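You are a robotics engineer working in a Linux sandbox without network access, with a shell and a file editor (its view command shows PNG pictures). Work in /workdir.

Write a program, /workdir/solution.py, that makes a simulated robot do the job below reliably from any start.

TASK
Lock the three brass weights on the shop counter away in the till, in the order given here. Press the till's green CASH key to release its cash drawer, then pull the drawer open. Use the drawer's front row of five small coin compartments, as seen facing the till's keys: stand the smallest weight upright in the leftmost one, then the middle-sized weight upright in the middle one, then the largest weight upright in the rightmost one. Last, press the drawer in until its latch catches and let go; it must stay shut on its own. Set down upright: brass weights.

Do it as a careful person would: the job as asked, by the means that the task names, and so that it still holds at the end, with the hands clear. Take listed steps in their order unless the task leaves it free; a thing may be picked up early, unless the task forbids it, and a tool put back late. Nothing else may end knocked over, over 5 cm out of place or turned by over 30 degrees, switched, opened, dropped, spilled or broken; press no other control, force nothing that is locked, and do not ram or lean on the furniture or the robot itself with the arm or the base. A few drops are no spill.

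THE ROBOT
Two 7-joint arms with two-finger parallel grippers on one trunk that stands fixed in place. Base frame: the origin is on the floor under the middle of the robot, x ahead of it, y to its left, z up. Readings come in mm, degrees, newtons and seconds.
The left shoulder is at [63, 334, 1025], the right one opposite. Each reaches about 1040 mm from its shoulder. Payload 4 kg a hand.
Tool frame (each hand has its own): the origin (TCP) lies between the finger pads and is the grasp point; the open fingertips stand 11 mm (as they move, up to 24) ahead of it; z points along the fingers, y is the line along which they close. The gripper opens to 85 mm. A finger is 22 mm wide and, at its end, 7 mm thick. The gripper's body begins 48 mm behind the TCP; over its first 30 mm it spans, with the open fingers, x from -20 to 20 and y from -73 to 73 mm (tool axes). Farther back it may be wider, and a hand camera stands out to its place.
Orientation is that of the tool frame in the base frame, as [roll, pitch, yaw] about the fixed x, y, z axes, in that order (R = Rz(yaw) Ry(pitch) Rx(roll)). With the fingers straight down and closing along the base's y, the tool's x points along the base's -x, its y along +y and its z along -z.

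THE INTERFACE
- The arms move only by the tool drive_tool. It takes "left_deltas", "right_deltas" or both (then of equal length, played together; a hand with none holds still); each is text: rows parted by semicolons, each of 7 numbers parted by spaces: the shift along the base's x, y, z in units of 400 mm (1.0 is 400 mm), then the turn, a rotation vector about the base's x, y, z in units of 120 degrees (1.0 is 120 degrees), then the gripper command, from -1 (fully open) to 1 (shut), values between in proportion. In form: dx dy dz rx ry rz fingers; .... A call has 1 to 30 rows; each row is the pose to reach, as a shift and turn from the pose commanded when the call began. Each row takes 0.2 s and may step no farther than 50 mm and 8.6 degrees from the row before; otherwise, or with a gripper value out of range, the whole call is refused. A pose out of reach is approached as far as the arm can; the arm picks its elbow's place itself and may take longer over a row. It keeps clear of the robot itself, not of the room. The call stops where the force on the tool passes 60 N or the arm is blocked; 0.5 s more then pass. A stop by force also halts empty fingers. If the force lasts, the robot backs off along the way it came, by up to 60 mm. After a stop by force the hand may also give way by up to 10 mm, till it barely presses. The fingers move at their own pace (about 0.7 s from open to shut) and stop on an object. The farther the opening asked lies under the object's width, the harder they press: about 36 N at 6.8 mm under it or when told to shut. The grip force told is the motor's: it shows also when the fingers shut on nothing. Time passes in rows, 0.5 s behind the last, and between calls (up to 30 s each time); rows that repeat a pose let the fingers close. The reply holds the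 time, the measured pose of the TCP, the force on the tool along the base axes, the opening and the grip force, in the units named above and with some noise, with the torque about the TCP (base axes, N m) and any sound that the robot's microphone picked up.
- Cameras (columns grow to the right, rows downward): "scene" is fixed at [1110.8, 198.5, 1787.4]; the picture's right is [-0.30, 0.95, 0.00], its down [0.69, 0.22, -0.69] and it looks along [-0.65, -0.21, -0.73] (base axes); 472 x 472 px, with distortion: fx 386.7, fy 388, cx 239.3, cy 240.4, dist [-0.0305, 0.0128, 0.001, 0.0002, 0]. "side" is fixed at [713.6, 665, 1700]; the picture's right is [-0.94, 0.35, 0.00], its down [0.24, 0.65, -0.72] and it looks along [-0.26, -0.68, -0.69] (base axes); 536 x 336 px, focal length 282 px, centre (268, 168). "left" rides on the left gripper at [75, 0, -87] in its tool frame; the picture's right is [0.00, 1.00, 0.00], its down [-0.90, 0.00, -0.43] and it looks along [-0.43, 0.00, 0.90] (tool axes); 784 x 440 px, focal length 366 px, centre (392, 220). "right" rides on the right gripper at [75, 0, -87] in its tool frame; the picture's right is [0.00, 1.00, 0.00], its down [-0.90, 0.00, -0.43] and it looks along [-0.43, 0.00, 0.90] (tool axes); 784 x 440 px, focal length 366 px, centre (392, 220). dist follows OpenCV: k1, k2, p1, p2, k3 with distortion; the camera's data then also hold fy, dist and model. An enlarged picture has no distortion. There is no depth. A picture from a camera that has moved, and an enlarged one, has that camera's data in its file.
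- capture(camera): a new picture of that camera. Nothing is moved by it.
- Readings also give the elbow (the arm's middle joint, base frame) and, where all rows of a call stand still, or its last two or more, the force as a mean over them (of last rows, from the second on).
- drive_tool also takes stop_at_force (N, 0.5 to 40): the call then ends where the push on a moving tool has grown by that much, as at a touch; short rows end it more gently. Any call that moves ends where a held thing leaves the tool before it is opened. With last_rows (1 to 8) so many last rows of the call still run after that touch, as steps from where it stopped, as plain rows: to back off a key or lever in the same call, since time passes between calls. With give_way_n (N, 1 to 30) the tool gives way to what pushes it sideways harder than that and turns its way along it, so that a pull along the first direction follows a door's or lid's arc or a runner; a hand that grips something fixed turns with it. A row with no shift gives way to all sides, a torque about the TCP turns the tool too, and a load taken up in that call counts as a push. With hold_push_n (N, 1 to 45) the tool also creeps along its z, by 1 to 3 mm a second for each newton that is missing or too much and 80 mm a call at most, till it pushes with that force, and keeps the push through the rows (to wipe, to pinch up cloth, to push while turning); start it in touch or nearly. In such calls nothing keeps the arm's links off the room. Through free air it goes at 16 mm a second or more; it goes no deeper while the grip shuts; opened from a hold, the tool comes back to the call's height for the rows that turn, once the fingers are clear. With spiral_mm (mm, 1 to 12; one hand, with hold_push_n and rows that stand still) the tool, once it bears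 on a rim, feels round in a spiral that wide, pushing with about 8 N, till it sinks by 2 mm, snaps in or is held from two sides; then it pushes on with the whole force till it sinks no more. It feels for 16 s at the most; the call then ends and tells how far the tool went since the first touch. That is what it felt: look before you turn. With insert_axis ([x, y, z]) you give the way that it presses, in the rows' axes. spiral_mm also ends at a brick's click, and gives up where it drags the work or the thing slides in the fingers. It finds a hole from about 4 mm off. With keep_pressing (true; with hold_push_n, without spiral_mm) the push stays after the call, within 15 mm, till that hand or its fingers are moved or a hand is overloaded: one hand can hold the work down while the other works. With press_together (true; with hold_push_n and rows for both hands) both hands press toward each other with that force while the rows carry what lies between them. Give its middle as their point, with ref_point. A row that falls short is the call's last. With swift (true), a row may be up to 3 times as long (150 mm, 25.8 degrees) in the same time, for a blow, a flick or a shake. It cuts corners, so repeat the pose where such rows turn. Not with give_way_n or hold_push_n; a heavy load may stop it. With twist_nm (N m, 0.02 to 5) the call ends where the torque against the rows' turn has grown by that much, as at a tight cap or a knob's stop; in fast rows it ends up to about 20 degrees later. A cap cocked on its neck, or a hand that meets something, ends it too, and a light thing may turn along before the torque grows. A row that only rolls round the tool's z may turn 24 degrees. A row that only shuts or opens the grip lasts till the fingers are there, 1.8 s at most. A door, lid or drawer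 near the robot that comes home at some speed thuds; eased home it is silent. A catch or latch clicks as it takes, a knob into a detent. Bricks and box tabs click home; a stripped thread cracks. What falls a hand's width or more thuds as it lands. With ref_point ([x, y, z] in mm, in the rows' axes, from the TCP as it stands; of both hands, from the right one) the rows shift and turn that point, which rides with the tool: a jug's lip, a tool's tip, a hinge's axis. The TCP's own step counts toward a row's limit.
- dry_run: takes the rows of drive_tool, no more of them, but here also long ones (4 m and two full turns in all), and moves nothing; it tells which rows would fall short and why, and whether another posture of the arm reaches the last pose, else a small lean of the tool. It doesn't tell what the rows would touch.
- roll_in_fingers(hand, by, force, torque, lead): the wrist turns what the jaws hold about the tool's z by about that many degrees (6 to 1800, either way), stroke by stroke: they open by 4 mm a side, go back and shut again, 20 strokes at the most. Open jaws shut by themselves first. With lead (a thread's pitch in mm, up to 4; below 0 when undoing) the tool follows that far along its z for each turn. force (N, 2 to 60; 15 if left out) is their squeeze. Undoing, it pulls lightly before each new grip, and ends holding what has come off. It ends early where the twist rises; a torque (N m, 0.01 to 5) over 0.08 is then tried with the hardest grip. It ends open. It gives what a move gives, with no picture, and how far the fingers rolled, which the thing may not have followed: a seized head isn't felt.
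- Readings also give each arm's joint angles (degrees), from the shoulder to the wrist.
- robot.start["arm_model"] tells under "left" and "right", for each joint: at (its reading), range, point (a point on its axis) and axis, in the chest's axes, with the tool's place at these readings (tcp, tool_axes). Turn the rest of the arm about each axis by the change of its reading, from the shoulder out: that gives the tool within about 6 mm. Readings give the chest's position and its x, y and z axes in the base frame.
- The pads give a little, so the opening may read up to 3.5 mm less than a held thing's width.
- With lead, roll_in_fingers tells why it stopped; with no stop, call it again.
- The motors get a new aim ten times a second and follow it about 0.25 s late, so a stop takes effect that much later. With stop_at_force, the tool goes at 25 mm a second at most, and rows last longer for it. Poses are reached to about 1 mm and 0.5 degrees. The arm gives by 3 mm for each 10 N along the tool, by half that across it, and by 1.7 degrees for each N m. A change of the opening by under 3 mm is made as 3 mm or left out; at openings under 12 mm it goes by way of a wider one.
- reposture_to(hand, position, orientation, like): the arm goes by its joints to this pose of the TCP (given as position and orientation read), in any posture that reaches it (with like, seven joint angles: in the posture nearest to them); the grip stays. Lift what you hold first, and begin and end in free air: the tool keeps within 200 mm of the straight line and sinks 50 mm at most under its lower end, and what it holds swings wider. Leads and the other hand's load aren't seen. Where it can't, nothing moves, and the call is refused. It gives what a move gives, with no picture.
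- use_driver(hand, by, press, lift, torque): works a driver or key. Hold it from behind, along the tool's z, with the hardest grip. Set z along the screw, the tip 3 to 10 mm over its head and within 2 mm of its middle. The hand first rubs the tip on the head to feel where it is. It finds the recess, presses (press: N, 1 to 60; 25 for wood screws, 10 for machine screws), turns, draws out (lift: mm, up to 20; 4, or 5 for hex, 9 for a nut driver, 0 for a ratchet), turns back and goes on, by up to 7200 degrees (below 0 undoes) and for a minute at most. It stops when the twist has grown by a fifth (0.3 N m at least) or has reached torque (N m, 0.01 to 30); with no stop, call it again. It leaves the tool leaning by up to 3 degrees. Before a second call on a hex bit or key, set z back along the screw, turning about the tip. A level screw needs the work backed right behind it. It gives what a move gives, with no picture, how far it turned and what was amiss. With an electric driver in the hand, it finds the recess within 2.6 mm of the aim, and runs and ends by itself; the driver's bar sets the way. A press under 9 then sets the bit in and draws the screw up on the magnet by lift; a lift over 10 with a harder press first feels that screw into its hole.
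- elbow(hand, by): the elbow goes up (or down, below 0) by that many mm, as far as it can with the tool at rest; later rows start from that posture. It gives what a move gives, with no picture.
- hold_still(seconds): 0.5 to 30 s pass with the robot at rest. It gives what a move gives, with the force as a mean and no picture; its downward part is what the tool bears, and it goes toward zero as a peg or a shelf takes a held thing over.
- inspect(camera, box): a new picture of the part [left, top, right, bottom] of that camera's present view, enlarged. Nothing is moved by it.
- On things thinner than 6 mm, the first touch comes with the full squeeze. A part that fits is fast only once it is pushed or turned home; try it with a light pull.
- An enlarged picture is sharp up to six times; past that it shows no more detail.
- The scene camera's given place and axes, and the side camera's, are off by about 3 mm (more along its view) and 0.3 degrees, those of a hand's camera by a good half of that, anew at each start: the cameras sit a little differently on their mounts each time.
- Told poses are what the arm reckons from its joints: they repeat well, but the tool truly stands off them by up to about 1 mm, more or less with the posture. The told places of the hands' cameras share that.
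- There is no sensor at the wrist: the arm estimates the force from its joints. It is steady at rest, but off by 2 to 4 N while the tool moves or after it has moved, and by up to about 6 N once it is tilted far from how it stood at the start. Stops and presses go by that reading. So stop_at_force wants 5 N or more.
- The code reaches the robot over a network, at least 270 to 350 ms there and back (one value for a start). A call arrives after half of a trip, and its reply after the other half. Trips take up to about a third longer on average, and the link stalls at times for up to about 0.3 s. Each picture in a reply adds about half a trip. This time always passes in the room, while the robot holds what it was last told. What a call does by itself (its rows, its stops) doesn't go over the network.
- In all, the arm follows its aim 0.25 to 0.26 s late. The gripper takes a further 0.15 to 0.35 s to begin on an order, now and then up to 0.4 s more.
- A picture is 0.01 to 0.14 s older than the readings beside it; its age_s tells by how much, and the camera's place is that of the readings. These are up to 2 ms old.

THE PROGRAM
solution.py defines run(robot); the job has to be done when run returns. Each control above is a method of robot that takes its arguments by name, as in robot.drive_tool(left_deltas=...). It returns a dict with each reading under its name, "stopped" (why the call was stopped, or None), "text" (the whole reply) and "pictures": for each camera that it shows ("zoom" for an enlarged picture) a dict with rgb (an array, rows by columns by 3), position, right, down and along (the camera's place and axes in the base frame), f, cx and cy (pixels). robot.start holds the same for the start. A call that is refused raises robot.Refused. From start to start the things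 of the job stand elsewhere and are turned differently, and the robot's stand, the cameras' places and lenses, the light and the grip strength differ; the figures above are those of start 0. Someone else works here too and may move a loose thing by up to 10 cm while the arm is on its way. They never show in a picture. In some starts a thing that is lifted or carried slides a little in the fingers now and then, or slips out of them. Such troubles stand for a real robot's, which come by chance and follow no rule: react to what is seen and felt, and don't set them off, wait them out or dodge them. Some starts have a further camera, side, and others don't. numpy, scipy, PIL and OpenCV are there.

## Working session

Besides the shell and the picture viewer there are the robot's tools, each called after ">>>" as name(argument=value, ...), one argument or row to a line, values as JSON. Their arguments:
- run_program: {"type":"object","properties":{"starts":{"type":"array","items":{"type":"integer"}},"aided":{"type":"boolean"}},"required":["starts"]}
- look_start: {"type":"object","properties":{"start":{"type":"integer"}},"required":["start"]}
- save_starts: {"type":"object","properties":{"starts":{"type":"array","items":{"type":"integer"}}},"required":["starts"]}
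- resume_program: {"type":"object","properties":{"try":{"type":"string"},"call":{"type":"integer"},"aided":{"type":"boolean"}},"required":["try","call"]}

Start 0 reads:
time: 0.0
left_position: [367.3, 82.0, 1259.9]
left_orientation: [180.0, 0.0, 180.0]
left_contact_force: [0.0, 0.0, 0.0]
left_torque: [0.0, 0.0, 0.0]
left_finger_gap: 85.0
left_finger_force: 0.0
left_joint angles: [38.2, 15.6, -1.0, 48.1, 0.3, 116.3, 141.0]
left_elbow: [152.0, 264.1, 1429.8]
right_position: [279.5, -602.7, 1259.8]
right_orientation: [-180.0, 0.0, 180.0]
right_contact_force: [0.0, 0.0, 0.0]
right_torque: [0.0, 0.0, 0.0]
right_finger_gap: 85.0
right_finger_force: 0.2
right_joint angles: [-42.9, 8.4, 11.2, 57.6, -1.8, 114.2, -126.8]
right_elbow: [102.0, -376.8, 1440.9]
chest position: [-0.0, 0.0, 1024.6]
chest axes: [[1.0, 0.0, 0.0], [0.0, 1.0, 0.0], [0.0, 0.0, 1.0]]
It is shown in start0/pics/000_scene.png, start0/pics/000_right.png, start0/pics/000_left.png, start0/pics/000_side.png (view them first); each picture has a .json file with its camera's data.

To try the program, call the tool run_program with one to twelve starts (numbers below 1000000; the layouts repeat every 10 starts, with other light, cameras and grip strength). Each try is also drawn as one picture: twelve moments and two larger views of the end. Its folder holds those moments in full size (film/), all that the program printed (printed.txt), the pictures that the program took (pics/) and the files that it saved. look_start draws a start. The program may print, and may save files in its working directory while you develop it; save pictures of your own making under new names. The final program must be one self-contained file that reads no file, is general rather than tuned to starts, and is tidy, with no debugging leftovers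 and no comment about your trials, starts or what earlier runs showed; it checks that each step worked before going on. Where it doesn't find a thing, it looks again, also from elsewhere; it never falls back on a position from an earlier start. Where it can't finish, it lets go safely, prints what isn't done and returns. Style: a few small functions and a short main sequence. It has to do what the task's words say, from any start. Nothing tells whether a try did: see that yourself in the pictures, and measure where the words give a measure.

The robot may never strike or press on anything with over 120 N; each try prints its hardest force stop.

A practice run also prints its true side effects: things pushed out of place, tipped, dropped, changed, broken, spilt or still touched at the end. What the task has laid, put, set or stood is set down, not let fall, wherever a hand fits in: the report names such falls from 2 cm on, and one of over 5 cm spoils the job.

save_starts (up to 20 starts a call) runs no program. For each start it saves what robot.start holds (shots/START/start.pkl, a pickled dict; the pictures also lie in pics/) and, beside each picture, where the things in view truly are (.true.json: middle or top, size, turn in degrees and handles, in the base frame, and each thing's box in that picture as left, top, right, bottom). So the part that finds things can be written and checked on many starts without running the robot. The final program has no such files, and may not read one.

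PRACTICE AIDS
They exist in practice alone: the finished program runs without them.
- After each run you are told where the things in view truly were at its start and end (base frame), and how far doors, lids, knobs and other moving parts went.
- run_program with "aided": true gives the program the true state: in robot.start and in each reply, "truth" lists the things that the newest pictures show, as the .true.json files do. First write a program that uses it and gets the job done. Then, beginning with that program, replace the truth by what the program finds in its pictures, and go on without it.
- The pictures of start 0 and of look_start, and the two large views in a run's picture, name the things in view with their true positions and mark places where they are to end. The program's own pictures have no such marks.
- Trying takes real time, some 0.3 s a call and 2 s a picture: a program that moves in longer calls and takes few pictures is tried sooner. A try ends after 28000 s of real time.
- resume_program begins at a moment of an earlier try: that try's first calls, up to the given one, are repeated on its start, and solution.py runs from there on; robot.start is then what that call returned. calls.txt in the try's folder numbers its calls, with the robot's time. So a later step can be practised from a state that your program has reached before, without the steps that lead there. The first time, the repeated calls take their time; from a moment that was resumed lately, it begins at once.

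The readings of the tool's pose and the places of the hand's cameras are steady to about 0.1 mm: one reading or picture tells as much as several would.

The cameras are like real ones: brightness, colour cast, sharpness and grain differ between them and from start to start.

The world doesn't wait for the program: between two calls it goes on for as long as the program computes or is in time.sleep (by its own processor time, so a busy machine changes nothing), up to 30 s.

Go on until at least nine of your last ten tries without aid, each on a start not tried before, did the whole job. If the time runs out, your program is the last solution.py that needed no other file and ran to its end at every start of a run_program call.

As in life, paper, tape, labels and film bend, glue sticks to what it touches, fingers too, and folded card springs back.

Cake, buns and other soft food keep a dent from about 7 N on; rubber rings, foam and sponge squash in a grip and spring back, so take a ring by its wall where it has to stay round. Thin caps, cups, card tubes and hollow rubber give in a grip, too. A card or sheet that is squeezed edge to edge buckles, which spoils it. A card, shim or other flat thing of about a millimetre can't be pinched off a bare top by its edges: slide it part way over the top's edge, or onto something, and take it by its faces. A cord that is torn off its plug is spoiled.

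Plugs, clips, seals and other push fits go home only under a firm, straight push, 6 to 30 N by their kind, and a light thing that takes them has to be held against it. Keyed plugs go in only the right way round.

```bash
cd /workdir; ls -laR . | head -50; cat start0/pics/*.json; nproc; python3 -V
```

```text
.:
total 16
drwxr-xr-x  4 agent agent 4096 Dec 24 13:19 .
drwxr-xr-x 22 root  root  4096 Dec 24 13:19 ..
drwxr-xr-x  2 agent agent 4096 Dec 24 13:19 pics
drwxr-xr-x  3 agent agent 4096 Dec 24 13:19 start0

./pics:
total 8
drwxr-xr-x 2 agent agent 4096 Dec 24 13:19 .
drwxr-xr-x 4 agent agent 4096 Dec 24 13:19 ..

./start0:
total 12
drwxr-xr-x 3 agent agent 4096 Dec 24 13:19 .
drwxr-xr-x 4 agent agent 4096 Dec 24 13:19 ..
drwxr-xr-x 2 agent agent 4096 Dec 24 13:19 pics

./start0/pics:
total 1492
drwxr-xr-x 2 agent agent   4096 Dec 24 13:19 .
drwxr-xr-x 3 agent agent   4096 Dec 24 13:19 ..
-rw-r--r-- 1 agent agent    187 Jan  1  1970 000_left.json
-rw-r--r-- 1 agent agent 466866 Jan  1  1970 000_left.png
-rw-r--r-- 1 agent agent    194 Jan  1  1970 000_right.json
-rw-r--r-- 1 agent agent 436254 Jan  1  1970 000_right.png
-rw-r--r-- 1 agent agent    273 Jan  1  1970 000_scene.json
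-rw-r--r-- 1 agent agent 318845 Jan  1  1970 000_scene.png
-rw-r--r-- 1 agent agent    196 Jan  1  1970 000_side.json
-rw-r--r-- 1 agent agent 276485 Jan  1  1970 000_side.png
{"position": [291.5, 82.5, 1347.8], "right": [-0.0002, 1.0, 0.0003], "down": [0.9024, 0.0, 0.431], "along": [0.431, 0.0004, -0.9024], "f": 365.7, "cx": 392.0, "cy": 220.0, "age_s": 0.029}{"position": [203.8, -601.7, 1347.2], "right": [0.0003, 1.0, 0.0008], "down": [0.9024, -0.0006, 0.4308], "along": [0.4308, 0.0006, -0.9024], "f": 365.7, "cx": 392.0, "cy": 220.0, "age_s": 0.053}{"position": [1110.8, 198.5, 1787.4], "right": [-0.304, 0.9527, 0.0], "down": [0.6935, 0.2213, -0.6857], "along": [-0.6532, -0.2084, -0.7279], "f": 386.7, "cx": 239.3, "cy": 240.4, "fy": 388.0, "dist": [-0.0305, 0.0128, 0.001, 0.0002, 0], "model": "radial", "age_s": 0.081}{"position": [713.6, 665.0, 1700.0], "right": [-0.9351, 0.3544, 0.0], "down": [0.2446, 0.6454, -0.7236], "along": [-0.2564, -0.6767, -0.6902], "f": 282.5, "cx": 268.0, "cy": 168.0, "age_s": 0.071}2
Python 3.13.15
```

View /workdir/start0/pics/000_scene.png

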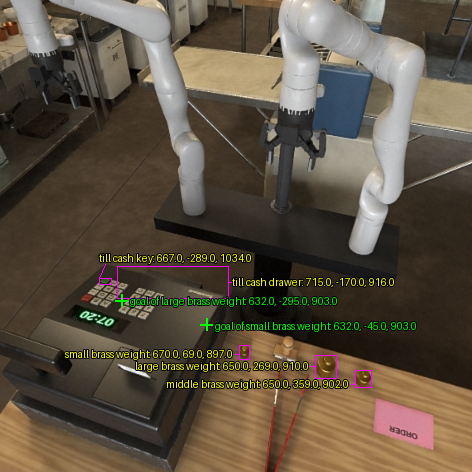

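View /workdir/start0/pics/000_right.png

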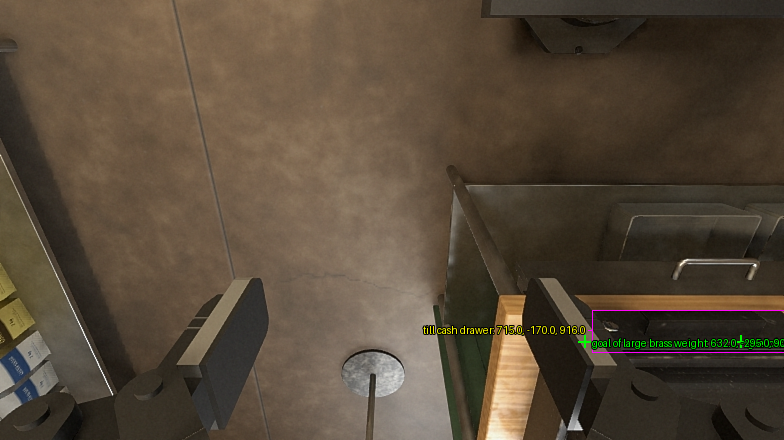

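View /workdir/start0/pics/000_left.png

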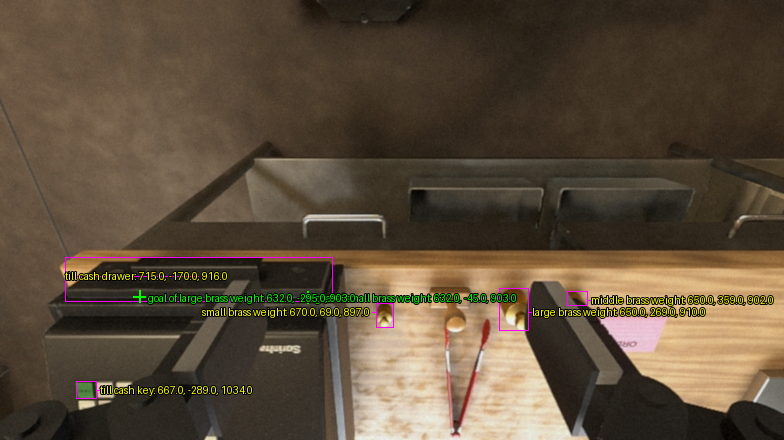

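View /workdir/start0/pics/000_side.png

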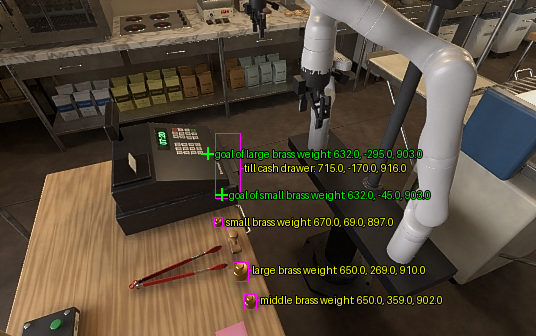

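>>> save_starts(
  starts=[0,1,2,3,4,5,6,7,8,9,10,11,12,13,14,15,16,17,18,19],
)

```text
shots/0: start.pkl, pics/000_scene.true.json, pics/000_right.true.json, pics/000_left.true.json, pics/000_side.true.json
shots/1: start.pkl, pics/000_scene.true.json, pics/000_right.true.json, pics/000_left.true.json, pics/000_side.true.json
shots/2: start.pkl, pics/000_scene.true.json, pics/000_right.true.json, pics/000_left.true.json, pics/000_side.true.json
shots/3: start.pkl, pics/000_scene.true.json, pics/000_right.true.json, pics/000_left.true.json, pics/000_side.true.json
shots/4: start.pkl, pics/000_scene.true.json, pics/000_right.true.json, pics/000_left.true.json, pics/000_side.true.json
shots/5: start.pkl, pics/000_scene.true.json, pics/000_right.true.json, pics/000_left.true.json, pics/000_side.true.json
shots/6: start.pkl, pics/000_scene.true.json, pics/000_right.true.json, pics/000_left.true.json, pics/000_side.true.json
shots/7: start.pkl, pics/000_scene.true.json, pics/000_right.true.json, pics/000_left.true.json, pics/000_side.true.json
shots/8: start.pkl, pics/000_scene.true.json, pics/000_right.true.json, pics/000_left.true.json, pics/000_side.true.json
shots/9: start.pkl, pics/000_scene.true.json, pics/000_right.true.json, pics/000_left.true.json, pics/000_side.true.json
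shots/10: start.pkl, pics/000_scene.true.json, pics/000_right.true.json, pics/000_left.true.json, pics/000_side.true.json
shots/11: start.pkl, pics/000_scene.true.json, pics/000_right.true.json, pics/000_left.true.json, pics/000_side.true.json
shots/12: start.pkl, pics/000_scene.true.json, pics/000_right.true.json, pics/000_left.true.json, pics/000_side.true.json
shots/13: start.pkl, pics/000_scene.true.json, pics/000_right.true.json, pics/000_left.true.json, pics/000_side.true.json
shots/14: start.pkl, pics/000_scene.true.json, pics/000_right.true.json, pics/000_left.true.json, pics/000_side.true.json
shots/15: start.pkl, pics/000_scene.true.json, pics/000_right.true.json, pics/000_left.true.json, pics/000_side.true.json
shots/16: start.pkl, pics/000_scene.true.json, pics/000_right.true.json, pics/000_left.true.json, pics/000_side.true.json
shots/17: start.pkl, pics/000_scene.true.json, pics/000_right.true.json, pics/000_left.true.json, pics/000_side.true.json
shots/18: start.pkl, pics/000_scene.true.json, pics/000_right.true.json, pics/000_left.true.json, pics/000_side.true.json
shots/19: start.pkl, pics/000_scene.true.json, pics/000_right.true.json, pics/000_left.true.json, pics/000_side.true.json
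```

```bash
cd /workdir; ls shots/0 shots/0/pics; cat shots/0/pics/000_scene.true.json; echo; python3 -c "
import pickle
d=pickle.load(open('shots/0/start.pkl','rb'))
for k,v in d.items():
    if k=='pictures':
        for c,p in v.items(): print(c,{a:(b if a!='rgb' else b.shape) for a,b in p.items()})
    else: print(repr(k),v)
"
```

```text
shots/0:
pics
start.pkl

shots/0/pics:
000_left.json
000_left.png
000_left.true.json
000_right.json
000_right.png
000_right.true.json
000_scene.json
000_scene.png
000_scene.true.json
000_side.json
000_side.png
000_side.true.json
{"time_s": 0.0, "things": [{"name": "till cash key", "centre": [667.0, -289.0, 1034.0], "handles": [[667.0, -289.0, 1035.0]], "moves": "slides", "axis": [0.3, 0.0, -0.95], "now": -0.0, "shut_open": [0.0, 2.0], "box": [99, 278, 111, 284]}, {"name": "till cash drawer", "centre": [715.0, -170.0, 916.0], "handles": [[546.0, -170.0, 936.0]], "moves": "slides", "axis": [-1.0, 0.0, 0.0], "now": 0.0, "shut_open": [0.0, 300.0], "box": [117, 266, 228, 298]}, {"name": "small brass weight", "centre": [670.0, 69.0, 897.0], "size": [25.0, 24.0, 34.0], "yaw": 90.0, "tilt": 0, "foot_top_z": [880.0, 914.0], "box": [239, 345, 249, 359]}, {"name": "left till coin slot", "top": [632.0, -45.0, 903.0], "size": [54.0, 80.0], "yaw": -90.0}, {"name": "middle brass weight", "centre": [650.0, 359.0, 902.0], "size": [32.0, 30.0, 44.0], "yaw": 90.0, "tilt": 0, "foot_top_z": [880.0, 924.0], "box": [355, 370, 371, 387]}, {"name": "large brass weight", "centre": [650.0, 269.0, 910.0], "size": [43.0, 41.0, 59.0], "yaw": 90.0, "tilt": 0, "foot_top_z": [880.0, 939.0], "box": [315, 355, 336, 378]}, {"name": "right till coin slot", "top": [632.0, -295.0, 903.0], "size": [54.0, 80.0], "yaw": -90.0}]}
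'stopped' None
'text' time: 0.0
left_position: [367.3, 82.0, 1259.9]
left_orientation: [180.0, 0.0, 180.0]
left_contact_force: [0.0, 0.0, 0.0]
left_torque: [0.0, 0.0, 0.0]
left_finger_gap: 85.0
left_finger_force: 0.0
left_joint angles: [38.2, 15.6, -1.0, 48.1, 0.3, 116.3, 141.0]
left_elbow: [152.0, 264.1, 1429.8]
right_position: [279.5, -602.7, 1259.8]
right_orientation: [-180.0, 0.0, 180.0]
right_contact_force: [0.0, 0.0, 0.0]
right_torque: [0.0, 0.0, 0.0]
right_finger_gap: 85.0
right_finger_force: 0.2
right_joint angles: [-42.9, 8.4, 11.2, 57.6, -1.8, 114.2, -126.8]
right_elbow: [102.0, -376.8, 1440.9]
chest position: [-0.0, 0.0, 1024.6]
chest axes: [[1.0, 0.0, 0.0], [0.0, 1.0, 0.0], [0.0, 0.0, 1.0]]
'time' 0.0
'left_position' [367.3, 82.0, 1259.9]
'left_orientation' [180.0, 0.0, 180.0]
'left_contact_force' [0.0, 0.0, 0.0]
'left_torque' [0.0, 0.0, 0.0]
'left_finger_gap' 85.0
'left_finger_force' 0.0
'left_joint angles' [38.2, 15.6, -1.0, 48.1, 0.3, 116.3, 141.0]
'left_elbow' [152.0, 264.1, 1429.8]
'right_position' [279.5, -602.7, 1259.8]
'right_orientation' [-180.0, 0.0, 180.0]
'right_contact_force' [0.0, 0.0, 0.0]
'right_torque' [0.0, 0.0, 0.0]
'right_finger_gap' 85.0
'right_finger_force' 0.2
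'right_joint angles' [-42.9, 8.4, 11.2, 57.6, -1.8, 114.2, -126.8]
'right_elbow' [102.0, -376.8, 1440.9]
'chest position' [-0.0, 0.0, 1024.6]
'chest axes' [[1.0, 0.0, 0.0], [0.0, 1.0, 0.0], [0.0, 0.0, 1.0]]
scene {'position': array([1110.8,  198.5, 1787.4]), 'right': array([-0.304 ,  0.9527,  0.    ]), 'down': array([ 0.6935,  0.2213, -0.6857]), 'along': array([-0.6532, -0.2084, -0.7279]), 'f': 386.7, 'cx': 239.3, 'cy': 240.4, 'fy': 388.0, 'dist': array([-0.0305,  0.0128,  0.001 ,  0.0002,  0.    ]), 'model': 'radial', 'age_s': 0.081, 'rgb': (472, 472, 3)}
right {'position': array([ 203.8, -601.7, 1347.2]), 'right': array([3.e-04, 1.e+00, 8.e-04]), 'down': array([ 9.024e-01, -6.000e-04,  4.308e-01]), 'along': array([ 4.308e-01,  6.000e-04, -9.024e-01]), 'f': 365.7, 'cx': 392.0, 'cy': 220.0, 'age_s': 0.053, 'rgb': (440, 784, 3)}
left {'position': array([ 291.5,   82.5, 1347.8]), 'right': array([-2.e-04,  1.e+00,  3.e-04]), 'down': array([0.9024, 0.    , 0.431 ]), 'along': array([ 4.310e-01,  4.000e-04, -9.024e-01]), 'f': 365.7, 'cx': 392.0, 'cy': 220.0, 'age_s': 0.029, 'rgb': (440, 784, 3)}
side {'position': array([ 713.6,  665. , 1700. ]), 'right': array([-0.9351,  0.3544,  0.    ]), 'down': array([ 0.2446,  0.6454, -0.7236]), 'along': array([-0.2564, -0.6767, -0.6902]), 'f': 282.5, 'cx': 268.0, 'cy': 168.0, 'age_s': 0.071, 'rgb': (336, 536, 3)}
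'arm_model' {'left': {'at': [38.16, 15.62, -0.98, 48.05, 0.33, 116.31, 141.01], 'range': [[-175.0, 175.0], [-126.0, 126.0], [-175.0, 175.0], [2.0, 145.0], [-175.0, 175.0], [-117.0, 117.0], [-175.0, 175.0]], 'point': [[60.0, 330.0, -128.4], [63.3, 334.2, 0.0], [111.8, 304.2, 202.6], [152.3, 264.3, 405.2], [293.6, 141.8, 497.7], [367.3, 82.0, 544.7], [367.2, 81.9, 377.2]], 'axis': [[0.0, 0.0, -1.0], [0.6178, 0.7863, 0.0], [0.2118, -0.1664, 0.9631], [0.6307, 0.776, -0.0046], [0.6968, -0.5637, 0.4435], [0.6288, 0.7776, 0.0005], [0.0005, 0.0002, -1.0]], 'slides': [False, False, False, False, False, False, False], 'tcp': [367.3, 81.9, 235.2], 'tool_axes': [[-1.0, -0.0005, -0.0005], [-0.0005, 1.0, 0.0002], [0.0005, 0.0002, -1.0]]}, 'right': {'at': [-42.94, 8.42, 11.16, 57.58, -1.81, 114.16, -126.77], 'range': [[-175.0, 175.0], [-126.0, 126.0], [-175.0, 175.0], [2.0, 145.0], [-175.0, 175.0], [-117.0, 117.0], [-175.0, 175.0]], 'point': [[60.0, -330.0, -128.4], [56.3, -333.9, 0.0], [74.6, -359.6, 208.1], [102.3, -376.8, 416.0], [221.2, -525.5, 501.1], [279.2, -602.9, 544.4], [279.4, -602.6, 377.0]], 'axis': [[0.0, 0.0, 1.0], [0.6813, 0.7321, 0.0], [-0.1072, 0.0998, -0.9892], [0.8085, 0.5878, -0.0283], [-0.546, 0.7312, -0.409], [0.8012, 0.5985, 0.0005], [-0.0001, -0.0006, 1.0]], 'slides': [False, False, False, False, False, False, False], 'tcp': [279.4, -602.6, 234.9], 'tool_axes': [[-1.0, 0.0001, -0.0001], [0.0001, 1.0, 0.0006], [0.0001, 0.0006, -1.0]]}}
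```

```bash
cd /workdir; cat > summ.py <<'E'
import pickle,json,glob,sys
import numpy as np
for s in range(20):
    d=pickle.load(open(f'shots/{s}/start.pkl','rb'))
    th={}
    for f in glob.glob(f'shots/{s}/pics/*.true.json'):
        for t in json.load(open(f))['things']: th[t['name']]=t
    print('=====',s,list(d['pictures']),d['left_position'],d['right_position'],d['left_orientation'],d['chest position'],d['chest axes'][0])
    p=d['pictures']['scene'];print('  scene',p['position'],p['along'],p['f'],p['rgb'].shape, 'hand',d['pictures']['left']['f'],d['pictures']['left']['rgb'].shape, d['pictures']['left']['position'],d['pictures']['left']['along'])
    if s<12:
      for n,t in th.items(): print('   ',n,{k:v for k,v in t.items() if k not in('name','box','moves','now')})
E
python3 summ.py
```

```text
===== 0 ['scene', 'right', 'left', 'side'] [367.3, 82.0, 1259.9] [279.5, -602.7, 1259.8] [180.0, 0.0, 180.0] [-0.0, 0.0, 1024.6] [1.0, 0.0, 0.0]
  scene [1110.8  198.5 1787.4] [-0.6532 -0.2084 -0.7279] 386.7 (472, 472, 3) hand 365.7 (440, 784, 3) [ 291.5   82.5 1347.8] [ 4.310e-01  4.000e-04 -9.024e-01]
    till cash key {'centre': [667.0, -289.0, 1034.0], 'handles': [[667.0, -289.0, 1035.0]], 'axis': [0.3, 0.0, -0.95], 'shut_open': [0.0, 2.0]}
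    till cash drawer {'centre': [715.0, -170.0, 916.0], 'handles': [[546.0, -170.0, 936.0]], 'axis': [-1.0, 0.0, 0.0], 'shut_open': [0.0, 300.0]}
    small brass weight {'centre': [670.0, 69.0, 897.0], 'size': [25.0, 24.0, 34.0], 'yaw': 90.0, 'tilt': 0, 'foot_top_z': [880.0, 914.0]}
    left till coin slot {'top': [632.0, -45.0, 903.0], 'size': [54.0, 80.0], 'yaw': -90.0}
    middle brass weight {'centre': [650.0, 359.0, 902.0], 'size': [32.0, 30.0, 44.0], 'yaw': 90.0, 'tilt': 0, 'foot_top_z': [880.0, 924.0]}
    large brass weight {'centre': [650.0, 269.0, 910.0], 'size': [43.0, 41.0, 59.0], 'yaw': 90.0, 'tilt': 0, 'foot_top_z': [880.0, 939.0]}
    right till coin slot {'top': [632.0, -295.0, 903.0], 'size': [54.0, 80.0], 'yaw': -90.0}
===== 1 ['scene', 'right', 'left', 'side'] [372.1, 52.7, 1259.0] [259.2, -618.3, 1259.6] [-179.9, 0.2, 180.0] [0.0, 0.1, 1024.7] [1.0, 0.0, 0.0]
  scene [ 191.2  545.5 1780.6] [ 0.3542 -0.6314 -0.6898] 401.2 (472, 472, 3) hand 365.7 (440, 784, 3) [ 296.9   53.8 1346.4] [ 0.4323 -0.0011 -0.9017]
    till cash key {'centre': [717.0, -339.0, 1034.0], 'handles': [[717.0, -339.0, 1035.0]], 'axis': [0.3, 0.0, -0.95], 'shut_open': [0.0, 2.0]}
    till cash drawer {'centre': [765.0, -220.0, 916.0], 'handles': [[596.0, -220.0, 936.0]], 'axis': [-1.0, 0.0, 0.0], 'shut_open': [0.0, 300.0]}
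    small brass weight {'centre': [720.0, 10.0, 897.0], 'size': [25.0, 24.0, 34.0], 'yaw': 90.0, 'tilt': 0, 'foot_top_z': [880.0, 914.0]}
    middle brass weight {'centre': [700.0, 300.0, 902.0], 'size': [32.0, 30.0, 44.0], 'yaw': 90.0, 'tilt': 0, 'foot_top_z': [880.0, 924.0]}
    large brass weight {'centre': [700.0, 210.0, 910.0], 'size': [43.0, 41.0, 59.0], 'yaw': 90.0, 'tilt': 0, 'foot_top_z': [880.0, 939.0]}
===== 2 ['scene', 'right', 'left', 'side'] [364.0, 96.2, 1259.3] [301.7, -224.4, 1259.7] [179.9, 0.0, -179.9] [-0.3, -0.1, 1024.7] [1.0, 0.0004, 0.0]
  scene [ 878.4  604.6 1662.3] [-0.4632 -0.5721 -0.6769] 443.4 (472, 472, 3) hand 365.7 (440, 784, 3) [ 289.3   95.5 1347.3] [ 0.4302  0.0016 -0.9027]
    till cash key {'centre': [617.0, -289.0, 1034.0], 'handles': [[617.0, -289.0, 1035.0]], 'axis': [0.3, 0.0, -0.95], 'shut_open': [0.0, 2.0]}
    till cash drawer {'centre': [665.0, -170.0, 916.0], 'handles': [[496.0, -170.0, 936.0]], 'axis': [-1.0, 0.0, 0.0], 'shut_open': [0.0, 300.0]}
    small brass weight {'centre': [620.0, 83.0, 897.0], 'size': [25.0, 24.0, 34.0], 'yaw': 90.0, 'tilt': 0, 'foot_top_z': [880.0, 914.0]}
    left till coin slot {'top': [583.0, -45.0, 903.0], 'size': [54.0, 80.0], 'yaw': -90.0}
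    middle brass weight {'centre': [600.0, 373.0, 902.0], 'size': [32.0, 30.0, 44.0], 'yaw': 90.0, 'tilt': 0, 'foot_top_z': [880.0, 924.0]}
    large brass weight {'centre': [600.0, 283.0, 910.0], 'size': [43.0, 41.0, 59.0], 'yaw': 90.0, 'tilt': 0, 'foot_top_z': [880.0, 939.0]}
    till one key {'centre': [640.0, -145.0, 1041.0], 'handles': [[640.0, -145.0, 1043.0]], 'axis': [0.3, 0.0, -0.95], 'shut_open': [0.0, 2.0]}
    till five key {'centre': [663.0, -169.0, 1048.0], 'handles': [[662.0, -169.0, 1050.0]], 'axis': [0.3, 0.0, -0.95], 'shut_open': [0.0, 2.0]}
    rubber stamp {'centre': [590.0, 183.0, 919.0], 'size': [62.0, 32.0, 78.0], 'yaw': 90.0, 'tilt': 0, 'foot_top_z': [880.0, 958.0], 'handles': [[590.0, 183.0, 941.0]]}
    till void key {'centre': [686.0, -289.0, 1056.0], 'handles': [[685.0, -289.0, 1057.0]], 'axis': [0.3, 0.0, -0.95], 'shut_open': [0.0, 2.0]}
===== 3 ['scene', 'right', 'left', 'side'] [369.5, 69.6, 1259.6] [273.8, -607.2, 1259.9] [-179.9, -0.2, -179.9] [-0.1, -0.1, 1024.9] [1.0, 0.0, 0.0]
  scene [ 648.9 -812.8 1821.9] [-0.2888  0.6546 -0.6987] 437.0 (472, 472, 3) hand 365.7 (440, 784, 3) [ 294.7   69.2 1347.3] [ 4.294e-01  9.000e-04 -9.031e-01]
    till cash key {'centre': [667.0, -339.0, 1034.0], 'handles': [[667.0, -339.0, 1035.0]], 'axis': [0.3, 0.0, -0.95], 'shut_open': [0.0, 2.0]}
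    till cash drawer {'centre': [715.0, -220.0, 916.0], 'handles': [[546.0, -220.0, 936.0]], 'axis': [-1.0, 0.0, 0.0], 'shut_open': [0.0, 300.0]}
    small brass weight {'centre': [670.0, 150.0, 897.0], 'size': [25.0, 24.0, 34.0], 'yaw': 90.0, 'tilt': 0, 'foot_top_z': [880.0, 914.0]}
    left till coin slot {'top': [632.0, -95.0, 903.0], 'size': [54.0, 80.0], 'yaw': -90.0}
    middle brass weight {'centre': [650.0, 440.0, 902.0], 'size': [32.0, 30.0, 44.0], 'yaw': 90.0, 'tilt': 0, 'foot_top_z': [880.0, 924.0]}
    third till coin slot {'top': [632.0, -220.0, 903.0], 'size': [54.0, 80.0], 'yaw': -90.0}
    large brass weight {'centre': [650.0, 350.0, 910.0], 'size': [43.0, 41.0, 59.0], 'yaw': 90.0, 'tilt': 0, 'foot_top_z': [880.0, 939.0]}
    right till coin slot {'top': [632.0, -345.0, 903.0], 'size': [54.0, 80.0], 'yaw': -90.0}
===== 4 ['scene', 'right', 'left', 'side'] [258.6, 379.9, 1259.5] [373.5, -334.8, 1129.6] [-180.0, 0.0, 179.9] [-0.0, -0.1, 1024.9] [1.0, 0.0, 0.0]
  scene [-273.   867.8 1592. ] [ 0.6657 -0.4997 -0.5542] 475.4 (472, 472, 3) hand 365.7 (440, 784, 3) [ 182.8  380.6 1347.2] [ 4.304e-01 -1.000e-04 -9.026e-01]
    till cash key {'centre': [676.0, 267.0, 1034.0], 'handles': [[676.0, 267.0, 1035.0]], 'axis': [0.21, 0.21, -0.95], 'shut_open': [0.0, 2.0]}
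    till cash drawer {'centre': [626.0, 385.0, 916.0], 'handles': [[506.0, 266.0, 936.0]], 'axis': [-0.71, -0.71, 0.0], 'shut_open': [0.0, 300.0]}
    small brass weight {'centre': [445.0, 502.0, 897.0], 'size': [25.0, 24.0, 34.0], 'yaw': 135.0, 'tilt': 0, 'foot_top_z': [880.0, 914.0]}
    middle brass weight {'centre': [226.0, 693.0, 902.0], 'size': [32.0, 30.0, 44.0], 'yaw': 135.0, 'tilt': 0, 'foot_top_z': [880.0, 924.0]}
    large brass weight {'centre': [290.0, 629.0, 910.0], 'size': [43.0, 41.0, 59.0], 'yaw': 135.0, 'tilt': 0, 'foot_top_z': [880.0, 939.0]}
    till one key {'centre': [590.0, 385.0, 1041.0], 'handles': [[590.0, 385.0, 1043.0]], 'axis': [0.21, 0.21, -0.95], 'shut_open': [0.0, 2.0]}
    rubber stamp {'centre': [354.0, 552.0, 919.0], 'size': [62.0, 32.0, 78.0], 'yaw': 135.0, 'tilt': 0, 'foot_top_z': [880.0, 958.0], 'handles': [[354.0, 552.0, 941.0]]}
    till five key {'centre': [624.0, 385.0, 1048.0], 'handles': [[623.0, 384.0, 1050.0]], 'axis': [0.21, 0.21, -0.95], 'shut_open': [0.0, 2.0]}
===== 5 ['scene', 'right', 'left', 'side'] [367.1, 79.7, 1259.7] [292.9, -591.4, 1259.7] [-179.9, 0.0, 179.8] [-0.1, 0.1, 1024.9] [1.0, 0.0, 0.0]
  scene [1036.3  304.3 1884. ] [-0.5565 -0.2551 -0.7907] 381.7 (472, 472, 3) hand 365.7 (440, 784, 3) [ 292.2   79.5 1347.3] [ 0.431  -0.003  -0.9024]
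    till cash key {'centre': [667.0, -289.0, 1034.0], 'handles': [[667.0, -289.0, 1035.0]], 'axis': [0.3, 0.0, -0.95], 'shut_open': [0.0, 2.0]}
    till cash drawer {'centre': [715.0, -170.0, 916.0], 'handles': [[546.0, -170.0, 936.0]], 'axis': [-1.0, 0.0, 0.0], 'shut_open': [0.0, 300.0]}
    small brass weight {'centre': [670.0, 162.0, 897.0], 'size': [25.0, 24.0, 34.0], 'yaw': 90.0, 'tilt': 0, 'foot_top_z': [880.0, 914.0]}
    left till coin slot {'top': [632.0, -45.0, 903.0], 'size': [54.0, 80.0], 'yaw': -90.0}
    middle brass weight {'centre': [650.0, 452.0, 902.0], 'size': [32.0, 30.0, 44.0], 'yaw': 90.0, 'tilt': 0, 'foot_top_z': [880.0, 924.0]}
    large brass weight {'centre': [650.0, 362.0, 910.0], 'size': [43.0, 41.0, 59.0], 'yaw': 90.0, 'tilt': 0, 'foot_top_z': [880.0, 939.0]}
    right till coin slot {'top': [632.0, -295.0, 903.0], 'size': [54.0, 80.0], 'yaw': -90.0}
===== 6 ['scene', 'right', 'left', 'side'] [372.3, 52.8, 1258.6] [258.9, -614.6, 1259.4] [-179.9, 0.2, -179.9] [-0.1, 0.0, 1024.8] [1.0, 0.0004, 0.0]
  scene [ 572.4  752.9 1717.4] [-0.0547 -0.724  -0.6877] 393.5 (472, 472, 3) hand 365.7 (440, 784, 3) [ 297.4   52.9 1346.3] [ 0.433  -0.0018 -0.9013]
    till cash key {'centre': [717.0, -389.0, 1034.0], 'handles': [[717.0, -389.0, 1035.0]], 'axis': [0.3, 0.0, -0.95], 'shut_open': [0.0, 2.0]}
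    till cash drawer {'centre': [765.0, -270.0, 916.0], 'handles': [[596.0, -270.0, 936.0]], 'axis': [-1.0, 0.0, 0.0], 'shut_open': [0.0, 300.0]}
    small brass weight {'centre': [720.0, 113.0, 897.0], 'size': [25.0, 24.0, 34.0], 'yaw': 90.0, 'tilt': 0, 'foot_top_z': [880.0, 914.0]}
    middle brass weight {'centre': [700.0, 403.0, 902.0], 'size': [32.0, 30.0, 44.0], 'yaw': 90.0, 'tilt': 0, 'foot_top_z': [880.0, 924.0]}
    large brass weight {'centre': [700.0, 313.0, 910.0], 'size': [43.0, 41.0, 59.0], 'yaw': 90.0, 'tilt': 0, 'foot_top_z': [880.0, 939.0]}
===== 7 ['scene', 'right', 'left', 'side'] [354.2, 126.7, 1259.6] [303.3, -581.7, 1260.4] [180.0, 0.0, -179.9] [0.0, -0.2, 1024.8] [1.0, 0.0004, 0.0]
  scene [ 928.4  617.3 1787.4] [-0.4889 -0.4783 -0.7295] 395.7 (472, 472, 3) hand 365.7 (440, 784, 3) [ 279.1  126.  1347.1] [ 4.305e-01  1.000e-04 -9.026e-01]
    till cash key {'centre': [617.0, -289.0, 1034.0], 'handles': [[617.0, -289.0, 1035.0]], 'axis': [0.3, 0.0, -0.95], 'shut_open': [0.0, 2.0]}
    till cash drawer {'centre': [665.0, -170.0, 916.0], 'handles': [[496.0, -170.0, 936.0]], 'axis': [-1.0, 0.0, 0.0], 'shut_open': [0.0, 300.0]}
    small brass weight {'centre': [620.0, 238.0, 897.0], 'size': [25.0, 24.0, 34.0], 'yaw': 90.0, 'tilt': 0, 'foot_top_z': [880.0, 914.0]}
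    middle brass weight {'centre': [600.0, 528.0, 902.0], 'size': [32.0, 30.0, 44.0], 'yaw': 90.0, 'tilt': 0, 'foot_top_z': [880.0, 924.0]}
    large brass weight {'centre': [600.0, 438.0, 910.0], 'size': [43.0, 41.0, 59.0], 'yaw': 90.0, 'tilt': 0, 'foot_top_z': [880.0, 939.0]}
===== 8 ['scene', 'right', 'left', 'side'] [221.5, 304.3, 1259.7] [373.8, -335.4, 1129.3] [-179.9, 0.0, 180.0] [-0.1, 0.0, 1024.8] [1.0, 0.0, 0.0]
  scene [-182.2  866.6 1676.2] [ 0.5729 -0.5342 -0.6217] 467.4 (472, 472, 3) hand 365.7 (440, 784, 3) [ 147.3  304.6 1347.4] [ 4.294e-01  1.000e-04 -9.031e-01]
    till cash key {'centre': [747.0, 267.0, 1034.0], 'handles': [[746.0, 267.0, 1035.0]], 'axis': [0.21, 0.21, -0.95], 'shut_open': [0.0, 2.0]}
    till cash drawer {'centre': [697.0, 385.0, 916.0], 'handles': [[577.0, 266.0, 936.0]], 'axis': [-0.71, -0.71, 0.0], 'shut_open': [0.0, 300.0]}
    small brass weight {'centre': [515.0, 503.0, 897.0], 'size': [25.0, 24.0, 34.0], 'yaw': 135.0, 'tilt': 0, 'foot_top_z': [880.0, 914.0]}
    middle brass weight {'centre': [296.0, 694.0, 902.0], 'size': [32.0, 30.0, 44.0], 'yaw': 135.0, 'tilt': 0, 'foot_top_z': [880.0, 924.0]}
    large brass weight {'centre': [359.0, 631.0, 910.0], 'size': [43.0, 41.0, 59.0], 'yaw': 135.0, 'tilt': 0, 'foot_top_z': [880.0, 939.0]}
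    right till coin slot {'top': [726.0, 239.0, 903.0], 'size': [54.0, 80.0], 'yaw': -45.0}
===== 9 ['scene', 'right', 'left', 'side'] [373.9, 335.8, 1129.1] [244.0, -623.7, 1259.8] [180.0, 0.0, -179.9] [-0.0, -0.0, 1024.9] [1.0, 0.0004, 0.0]
  scene [ 722.1  491.4 1885.6] [-0.3095 -0.4875 -0.8164] 352.2 (472, 472, 3) hand 365.7 (440, 784, 3) [ 298.4  336.1 1216.4] [ 0.4314  0.0012 -0.9022]
    till cash key {'centre': [617.0, -389.0, 1034.0], 'handles': [[617.0, -389.0, 1035.0]], 'axis': [0.3, 0.0, -0.95], 'shut_open': [0.0, 2.0]}
    till cash drawer {'centre': [665.0, -270.0, 916.0], 'handles': [[496.0, -270.0, 936.0]], 'axis': [-1.0, 0.0, 0.0], 'shut_open': [0.0, 300.0]}
    small brass weight {'centre': [620.0, 105.0, 897.0], 'size': [25.0, 24.0, 34.0], 'yaw': 90.0, 'tilt': 0, 'foot_top_z': [880.0, 914.0]}
    middle brass weight {'centre': [600.0, 395.0, 902.0], 'size': [32.0, 30.0, 44.0], 'yaw': 90.0, 'tilt': 0, 'foot_top_z': [880.0, 924.0]}
    large brass weight {'centre': [600.0, 305.0, 910.0], 'size': [43.0, 41.0, 59.0], 'yaw': 90.0, 'tilt': 0, 'foot_top_z': [880.0, 939.0]}
    rubber stamp {'centre': [590.0, 205.0, 919.0], 'size': [62.0, 32.0, 78.0], 'yaw': 90.0, 'tilt': 0, 'foot_top_z': [880.0, 958.0], 'handles': [[590.0, 205.0, 941.0]]}
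    order card {'centre': [670.0, 495.0, 881.0], 'size': [127.0, 76.0, 2.0], 'yaw': -90.0, 'tilt': 0, 'foot_top_z': [880.0, 882.0]}
===== 10 ['scene', 'right', 'left', 'side'] [364.8, 89.7, 1260.2] [279.3, -603.1, 1259.7] [-179.9, 0.0, 180.0] [-0.0, -0.0, 1024.7] [1.0, 0.0004, 0.0]
  scene [1021.2 -106.3 1930.1] [-0.5541  0.0287 -0.8319] 322.5 (472, 472, 3) hand 365.7 (440, 784, 3) [ 289.4   89.3 1347.4] [ 4.302e-01 -6.000e-04 -9.027e-01]
    till cash key {'centre': [667.0, -289.0, 1034.0], 'handles': [[667.0, -289.0, 1035.0]], 'axis': [0.3, 0.0, -0.95], 'shut_open': [0.0, 2.0]}
    till cash drawer {'centre': [715.0, -170.0, 916.0], 'handles': [[546.0, -170.0, 936.0]], 'axis': [-1.0, 0.0, 0.0], 'shut_open': [0.0, 300.0]}
    small brass weight {'centre': [670.0, 69.0, 897.0], 'size': [25.0, 24.0, 34.0], 'yaw': 90.0, 'tilt': 0, 'foot_top_z': [880.0, 914.0]}
    left till coin slot {'top': [633.0, -45.0, 903.0], 'size': [54.0, 80.0], 'yaw': -90.0}
    middle brass weight {'centre': [650.0, 359.0, 902.0], 'size': [32.0, 30.0, 44.0], 'yaw': 90.0, 'tilt': 0, 'foot_top_z': [880.0, 924.0]}
    large brass weight {'centre': [650.0, 269.0, 910.0], 'size': [43.0, 41.0, 59.0], 'yaw': 90.0, 'tilt': 0, 'foot_top_z': [880.0, 939.0]}
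    right till coin slot {'top': [633.0, -295.0, 903.0], 'size': [54.0, 80.0], 'yaw': -90.0}
===== 11 ['scene', 'right', 'left', 'side'] [371.0, 56.2, 1259.5] [305.9, -219.8, 1259.9] [-179.9, 0.1, 180.0] [0.1, 0.0, 1024.8] [1.0, 0.0004, 0.0]
  scene [1211.  -241.7 1638.2] [-0.7433  0.2441 -0.6228] 391.7 (472, 472, 3) hand 365.7 (440, 784, 3) [ 295.6   56.7 1347. ] [ 0.4307 -0.0012 -0.9025]
    till cash key {'centre': [717.0, -339.0, 1034.0], 'handles': [[717.0, -339.0, 1035.0]], 'axis': [0.3, 0.0, -0.95], 'shut_open': [0.0, 2.0]}
    till cash drawer {'centre': [765.0, -220.0, 916.0], 'handles': [[596.0, -220.0, 936.0]], 'axis': [-1.0, 0.0, 0.0], 'shut_open': [0.0, 300.0]}
    small brass weight {'centre': [720.0, 10.0, 897.0], 'size': [25.0, 24.0, 34.0], 'yaw': 90.0, 'tilt': 0, 'foot_top_z': [880.0, 914.0]}
    middle brass weight {'centre': [700.0, 300.0, 902.0], 'size': [32.0, 30.0, 44.0], 'yaw': 90.0, 'tilt': 0, 'foot_top_z': [880.0, 924.0]}
    large brass weight {'centre': [700.0, 210.0, 910.0], 'size': [43.0, 41.0, 59.0], 'yaw': 90.0, 'tilt': 0, 'foot_top_z': [880.0, 939.0]}
===== 12 ['scene', 'right', 'left', 'side'] [362.4, 102.8, 1259.6] [277.6, -603.8, 1260.1] [-180.0, 0.0, -179.9] [0.1, 0.2, 1025.0] [1.0, 0.0004, 0.0]
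  scene [1303.2 -179.2 2113.4] [-0.6491  0.0659 -0.7578] 436.2 (472, 472, 3) hand 365.7 (440, 784, 3) [ 287.4  101.8 1347.5] [ 4.313e-01  4.000e-04 -9.022e-01]
===== 13 ['scene', 'right', 'left', 'side'] [366.9, 83.1, 1260.2] [273.7, -607.3, 1259.9] [-180.0, 0.0, -179.9] [0.0, 0.2, 1024.9] [1.0, 0.0004, 0.0]
  scene [ 1.2502e+03 -3.0000e-01  1.7497e+03] [-0.7536 -0.0033 -0.6573] 317.5 (472, 472, 3) hand 365.7 (440, 784, 3) [ 292.5   83.  1348. ] [ 0.4305  0.0012 -0.9026]
===== 14 ['scene', 'right', 'left', 'side'] [260.3, 379.5, 1259.7] [373.2, -335.5, 1129.3] [180.0, 0.0, 180.0] [-0.0, 0.0, 1024.7] [1.0, 0.0, 0.0]
  scene [ 218.5 1049.5 1653.8] [ 0.1072 -0.7288 -0.6763] 445.3 (472, 472, 3) hand 365.7 (440, 784, 3) [ 184.7  378.8 1347.5] [ 0.4294 -0.0012 -0.9031]
===== 15 ['scene', 'right', 'left', 'side'] [363.9, 93.0, 1260.6] [293.5, -590.6, 1259.7] [-179.9, 0.1, -179.9] [-0.1, -0.0, 1024.8] [1.0, 0.0004, 0.0]
  scene [ 920.5  463.2 1877. ] [-0.4497 -0.4034 -0.7969] 386.6 (472, 472, 3) hand 365.7 (440, 784, 3) [ 289.1   93.6 1348. ] [ 4.311e-01  1.000e-04 -9.023e-01]
===== 16 ['scene', 'right', 'left', 'side'] [371.3, 60.3, 1259.5] [256.0, -620.2, 1259.7] [-180.0, 0.0, 180.0] [0.1, 0.3, 1024.7] [1.0, 0.0, 0.0]
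  scene [ 954.6  428.4 1874.8] [-0.4412 -0.4203 -0.7929] 372.3 (472, 472, 3) hand 365.7 (440, 784, 3) [ 297.    59.7 1347.1] [ 4.315e-01 -8.000e-04 -9.022e-01]
===== 17 ['scene', 'right', 'left', 'side'] [340.6, 159.7, 1259.7] [341.4, -158.3, 1259.6] [180.0, 0.0, -180.0] [0.0, 0.1, 1024.9] [1.0, 0.0, 0.0]
  scene [1191.5   56.8 1668.5] [-0.775   0.0418 -0.6306] 313.1 (472, 472, 3) hand 365.7 (440, 784, 3) [ 265.6  160.3 1347.2] [ 4.298e-01  9.000e-04 -9.029e-01]
===== 18 ['scene', 'right', 'left', 'side'] [255.8, 382.5, 1259.6] [374.2, -335.2, 1129.4] [180.0, 0.0, -180.0] [-0.0, -0.1, 1024.7] [1.0, 0.0, 0.0]
  scene [ 822.7  817.1 1763. ] [-0.4525 -0.5284 -0.7183] 389.5 (472, 472, 3) hand 365.7 (440, 784, 3) [ 180.3  383.3 1347.4] [ 4.305e-01  4.000e-04 -9.026e-01]
===== 19 ['scene', 'right', 'left', 'side'] [372.1, 60.4, 1259.5] [278.7, -252.5, 1259.5] [-179.9, 0.1, -179.9] [0.0, 0.2, 1024.6] [1.0, 0.0, 0.0]
  scene [ 898.6  602.6 2202.2] [-0.3272 -0.4217 -0.8456] 577.0 (472, 472, 3) hand 365.7 (440, 784, 3) [ 296.6   59.7 1347.1] [ 4.297e-01 -8.000e-04 -9.030e-01]
```

```bash
cd /workdir; mkdir -p my; python3 -c "
from PIL import Image
import pickle
for cam in ['scene','left','right']:
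  ims=[Image.fromarray(pickle.load(open(f'shots/{s}/start.pkl','rb'))['pictures'][cam]['rgb']) for s in range(10)]
  w=max(i.width for i in ims);h=max(i.height for i in ims)
  n=4 if cam=='scene' else 2
  M=Image.new('RGB',(w*n,h*((9+n)//n)))
  for k,i in enumerate(ims): M.paste(i,((k%n)*w,(k//n)*h))
  M.save(f'my/{cam}.png');print(M.size)
"
```

```text
(1888, 1416)
(1568, 2200)
(1568, 2200)
```

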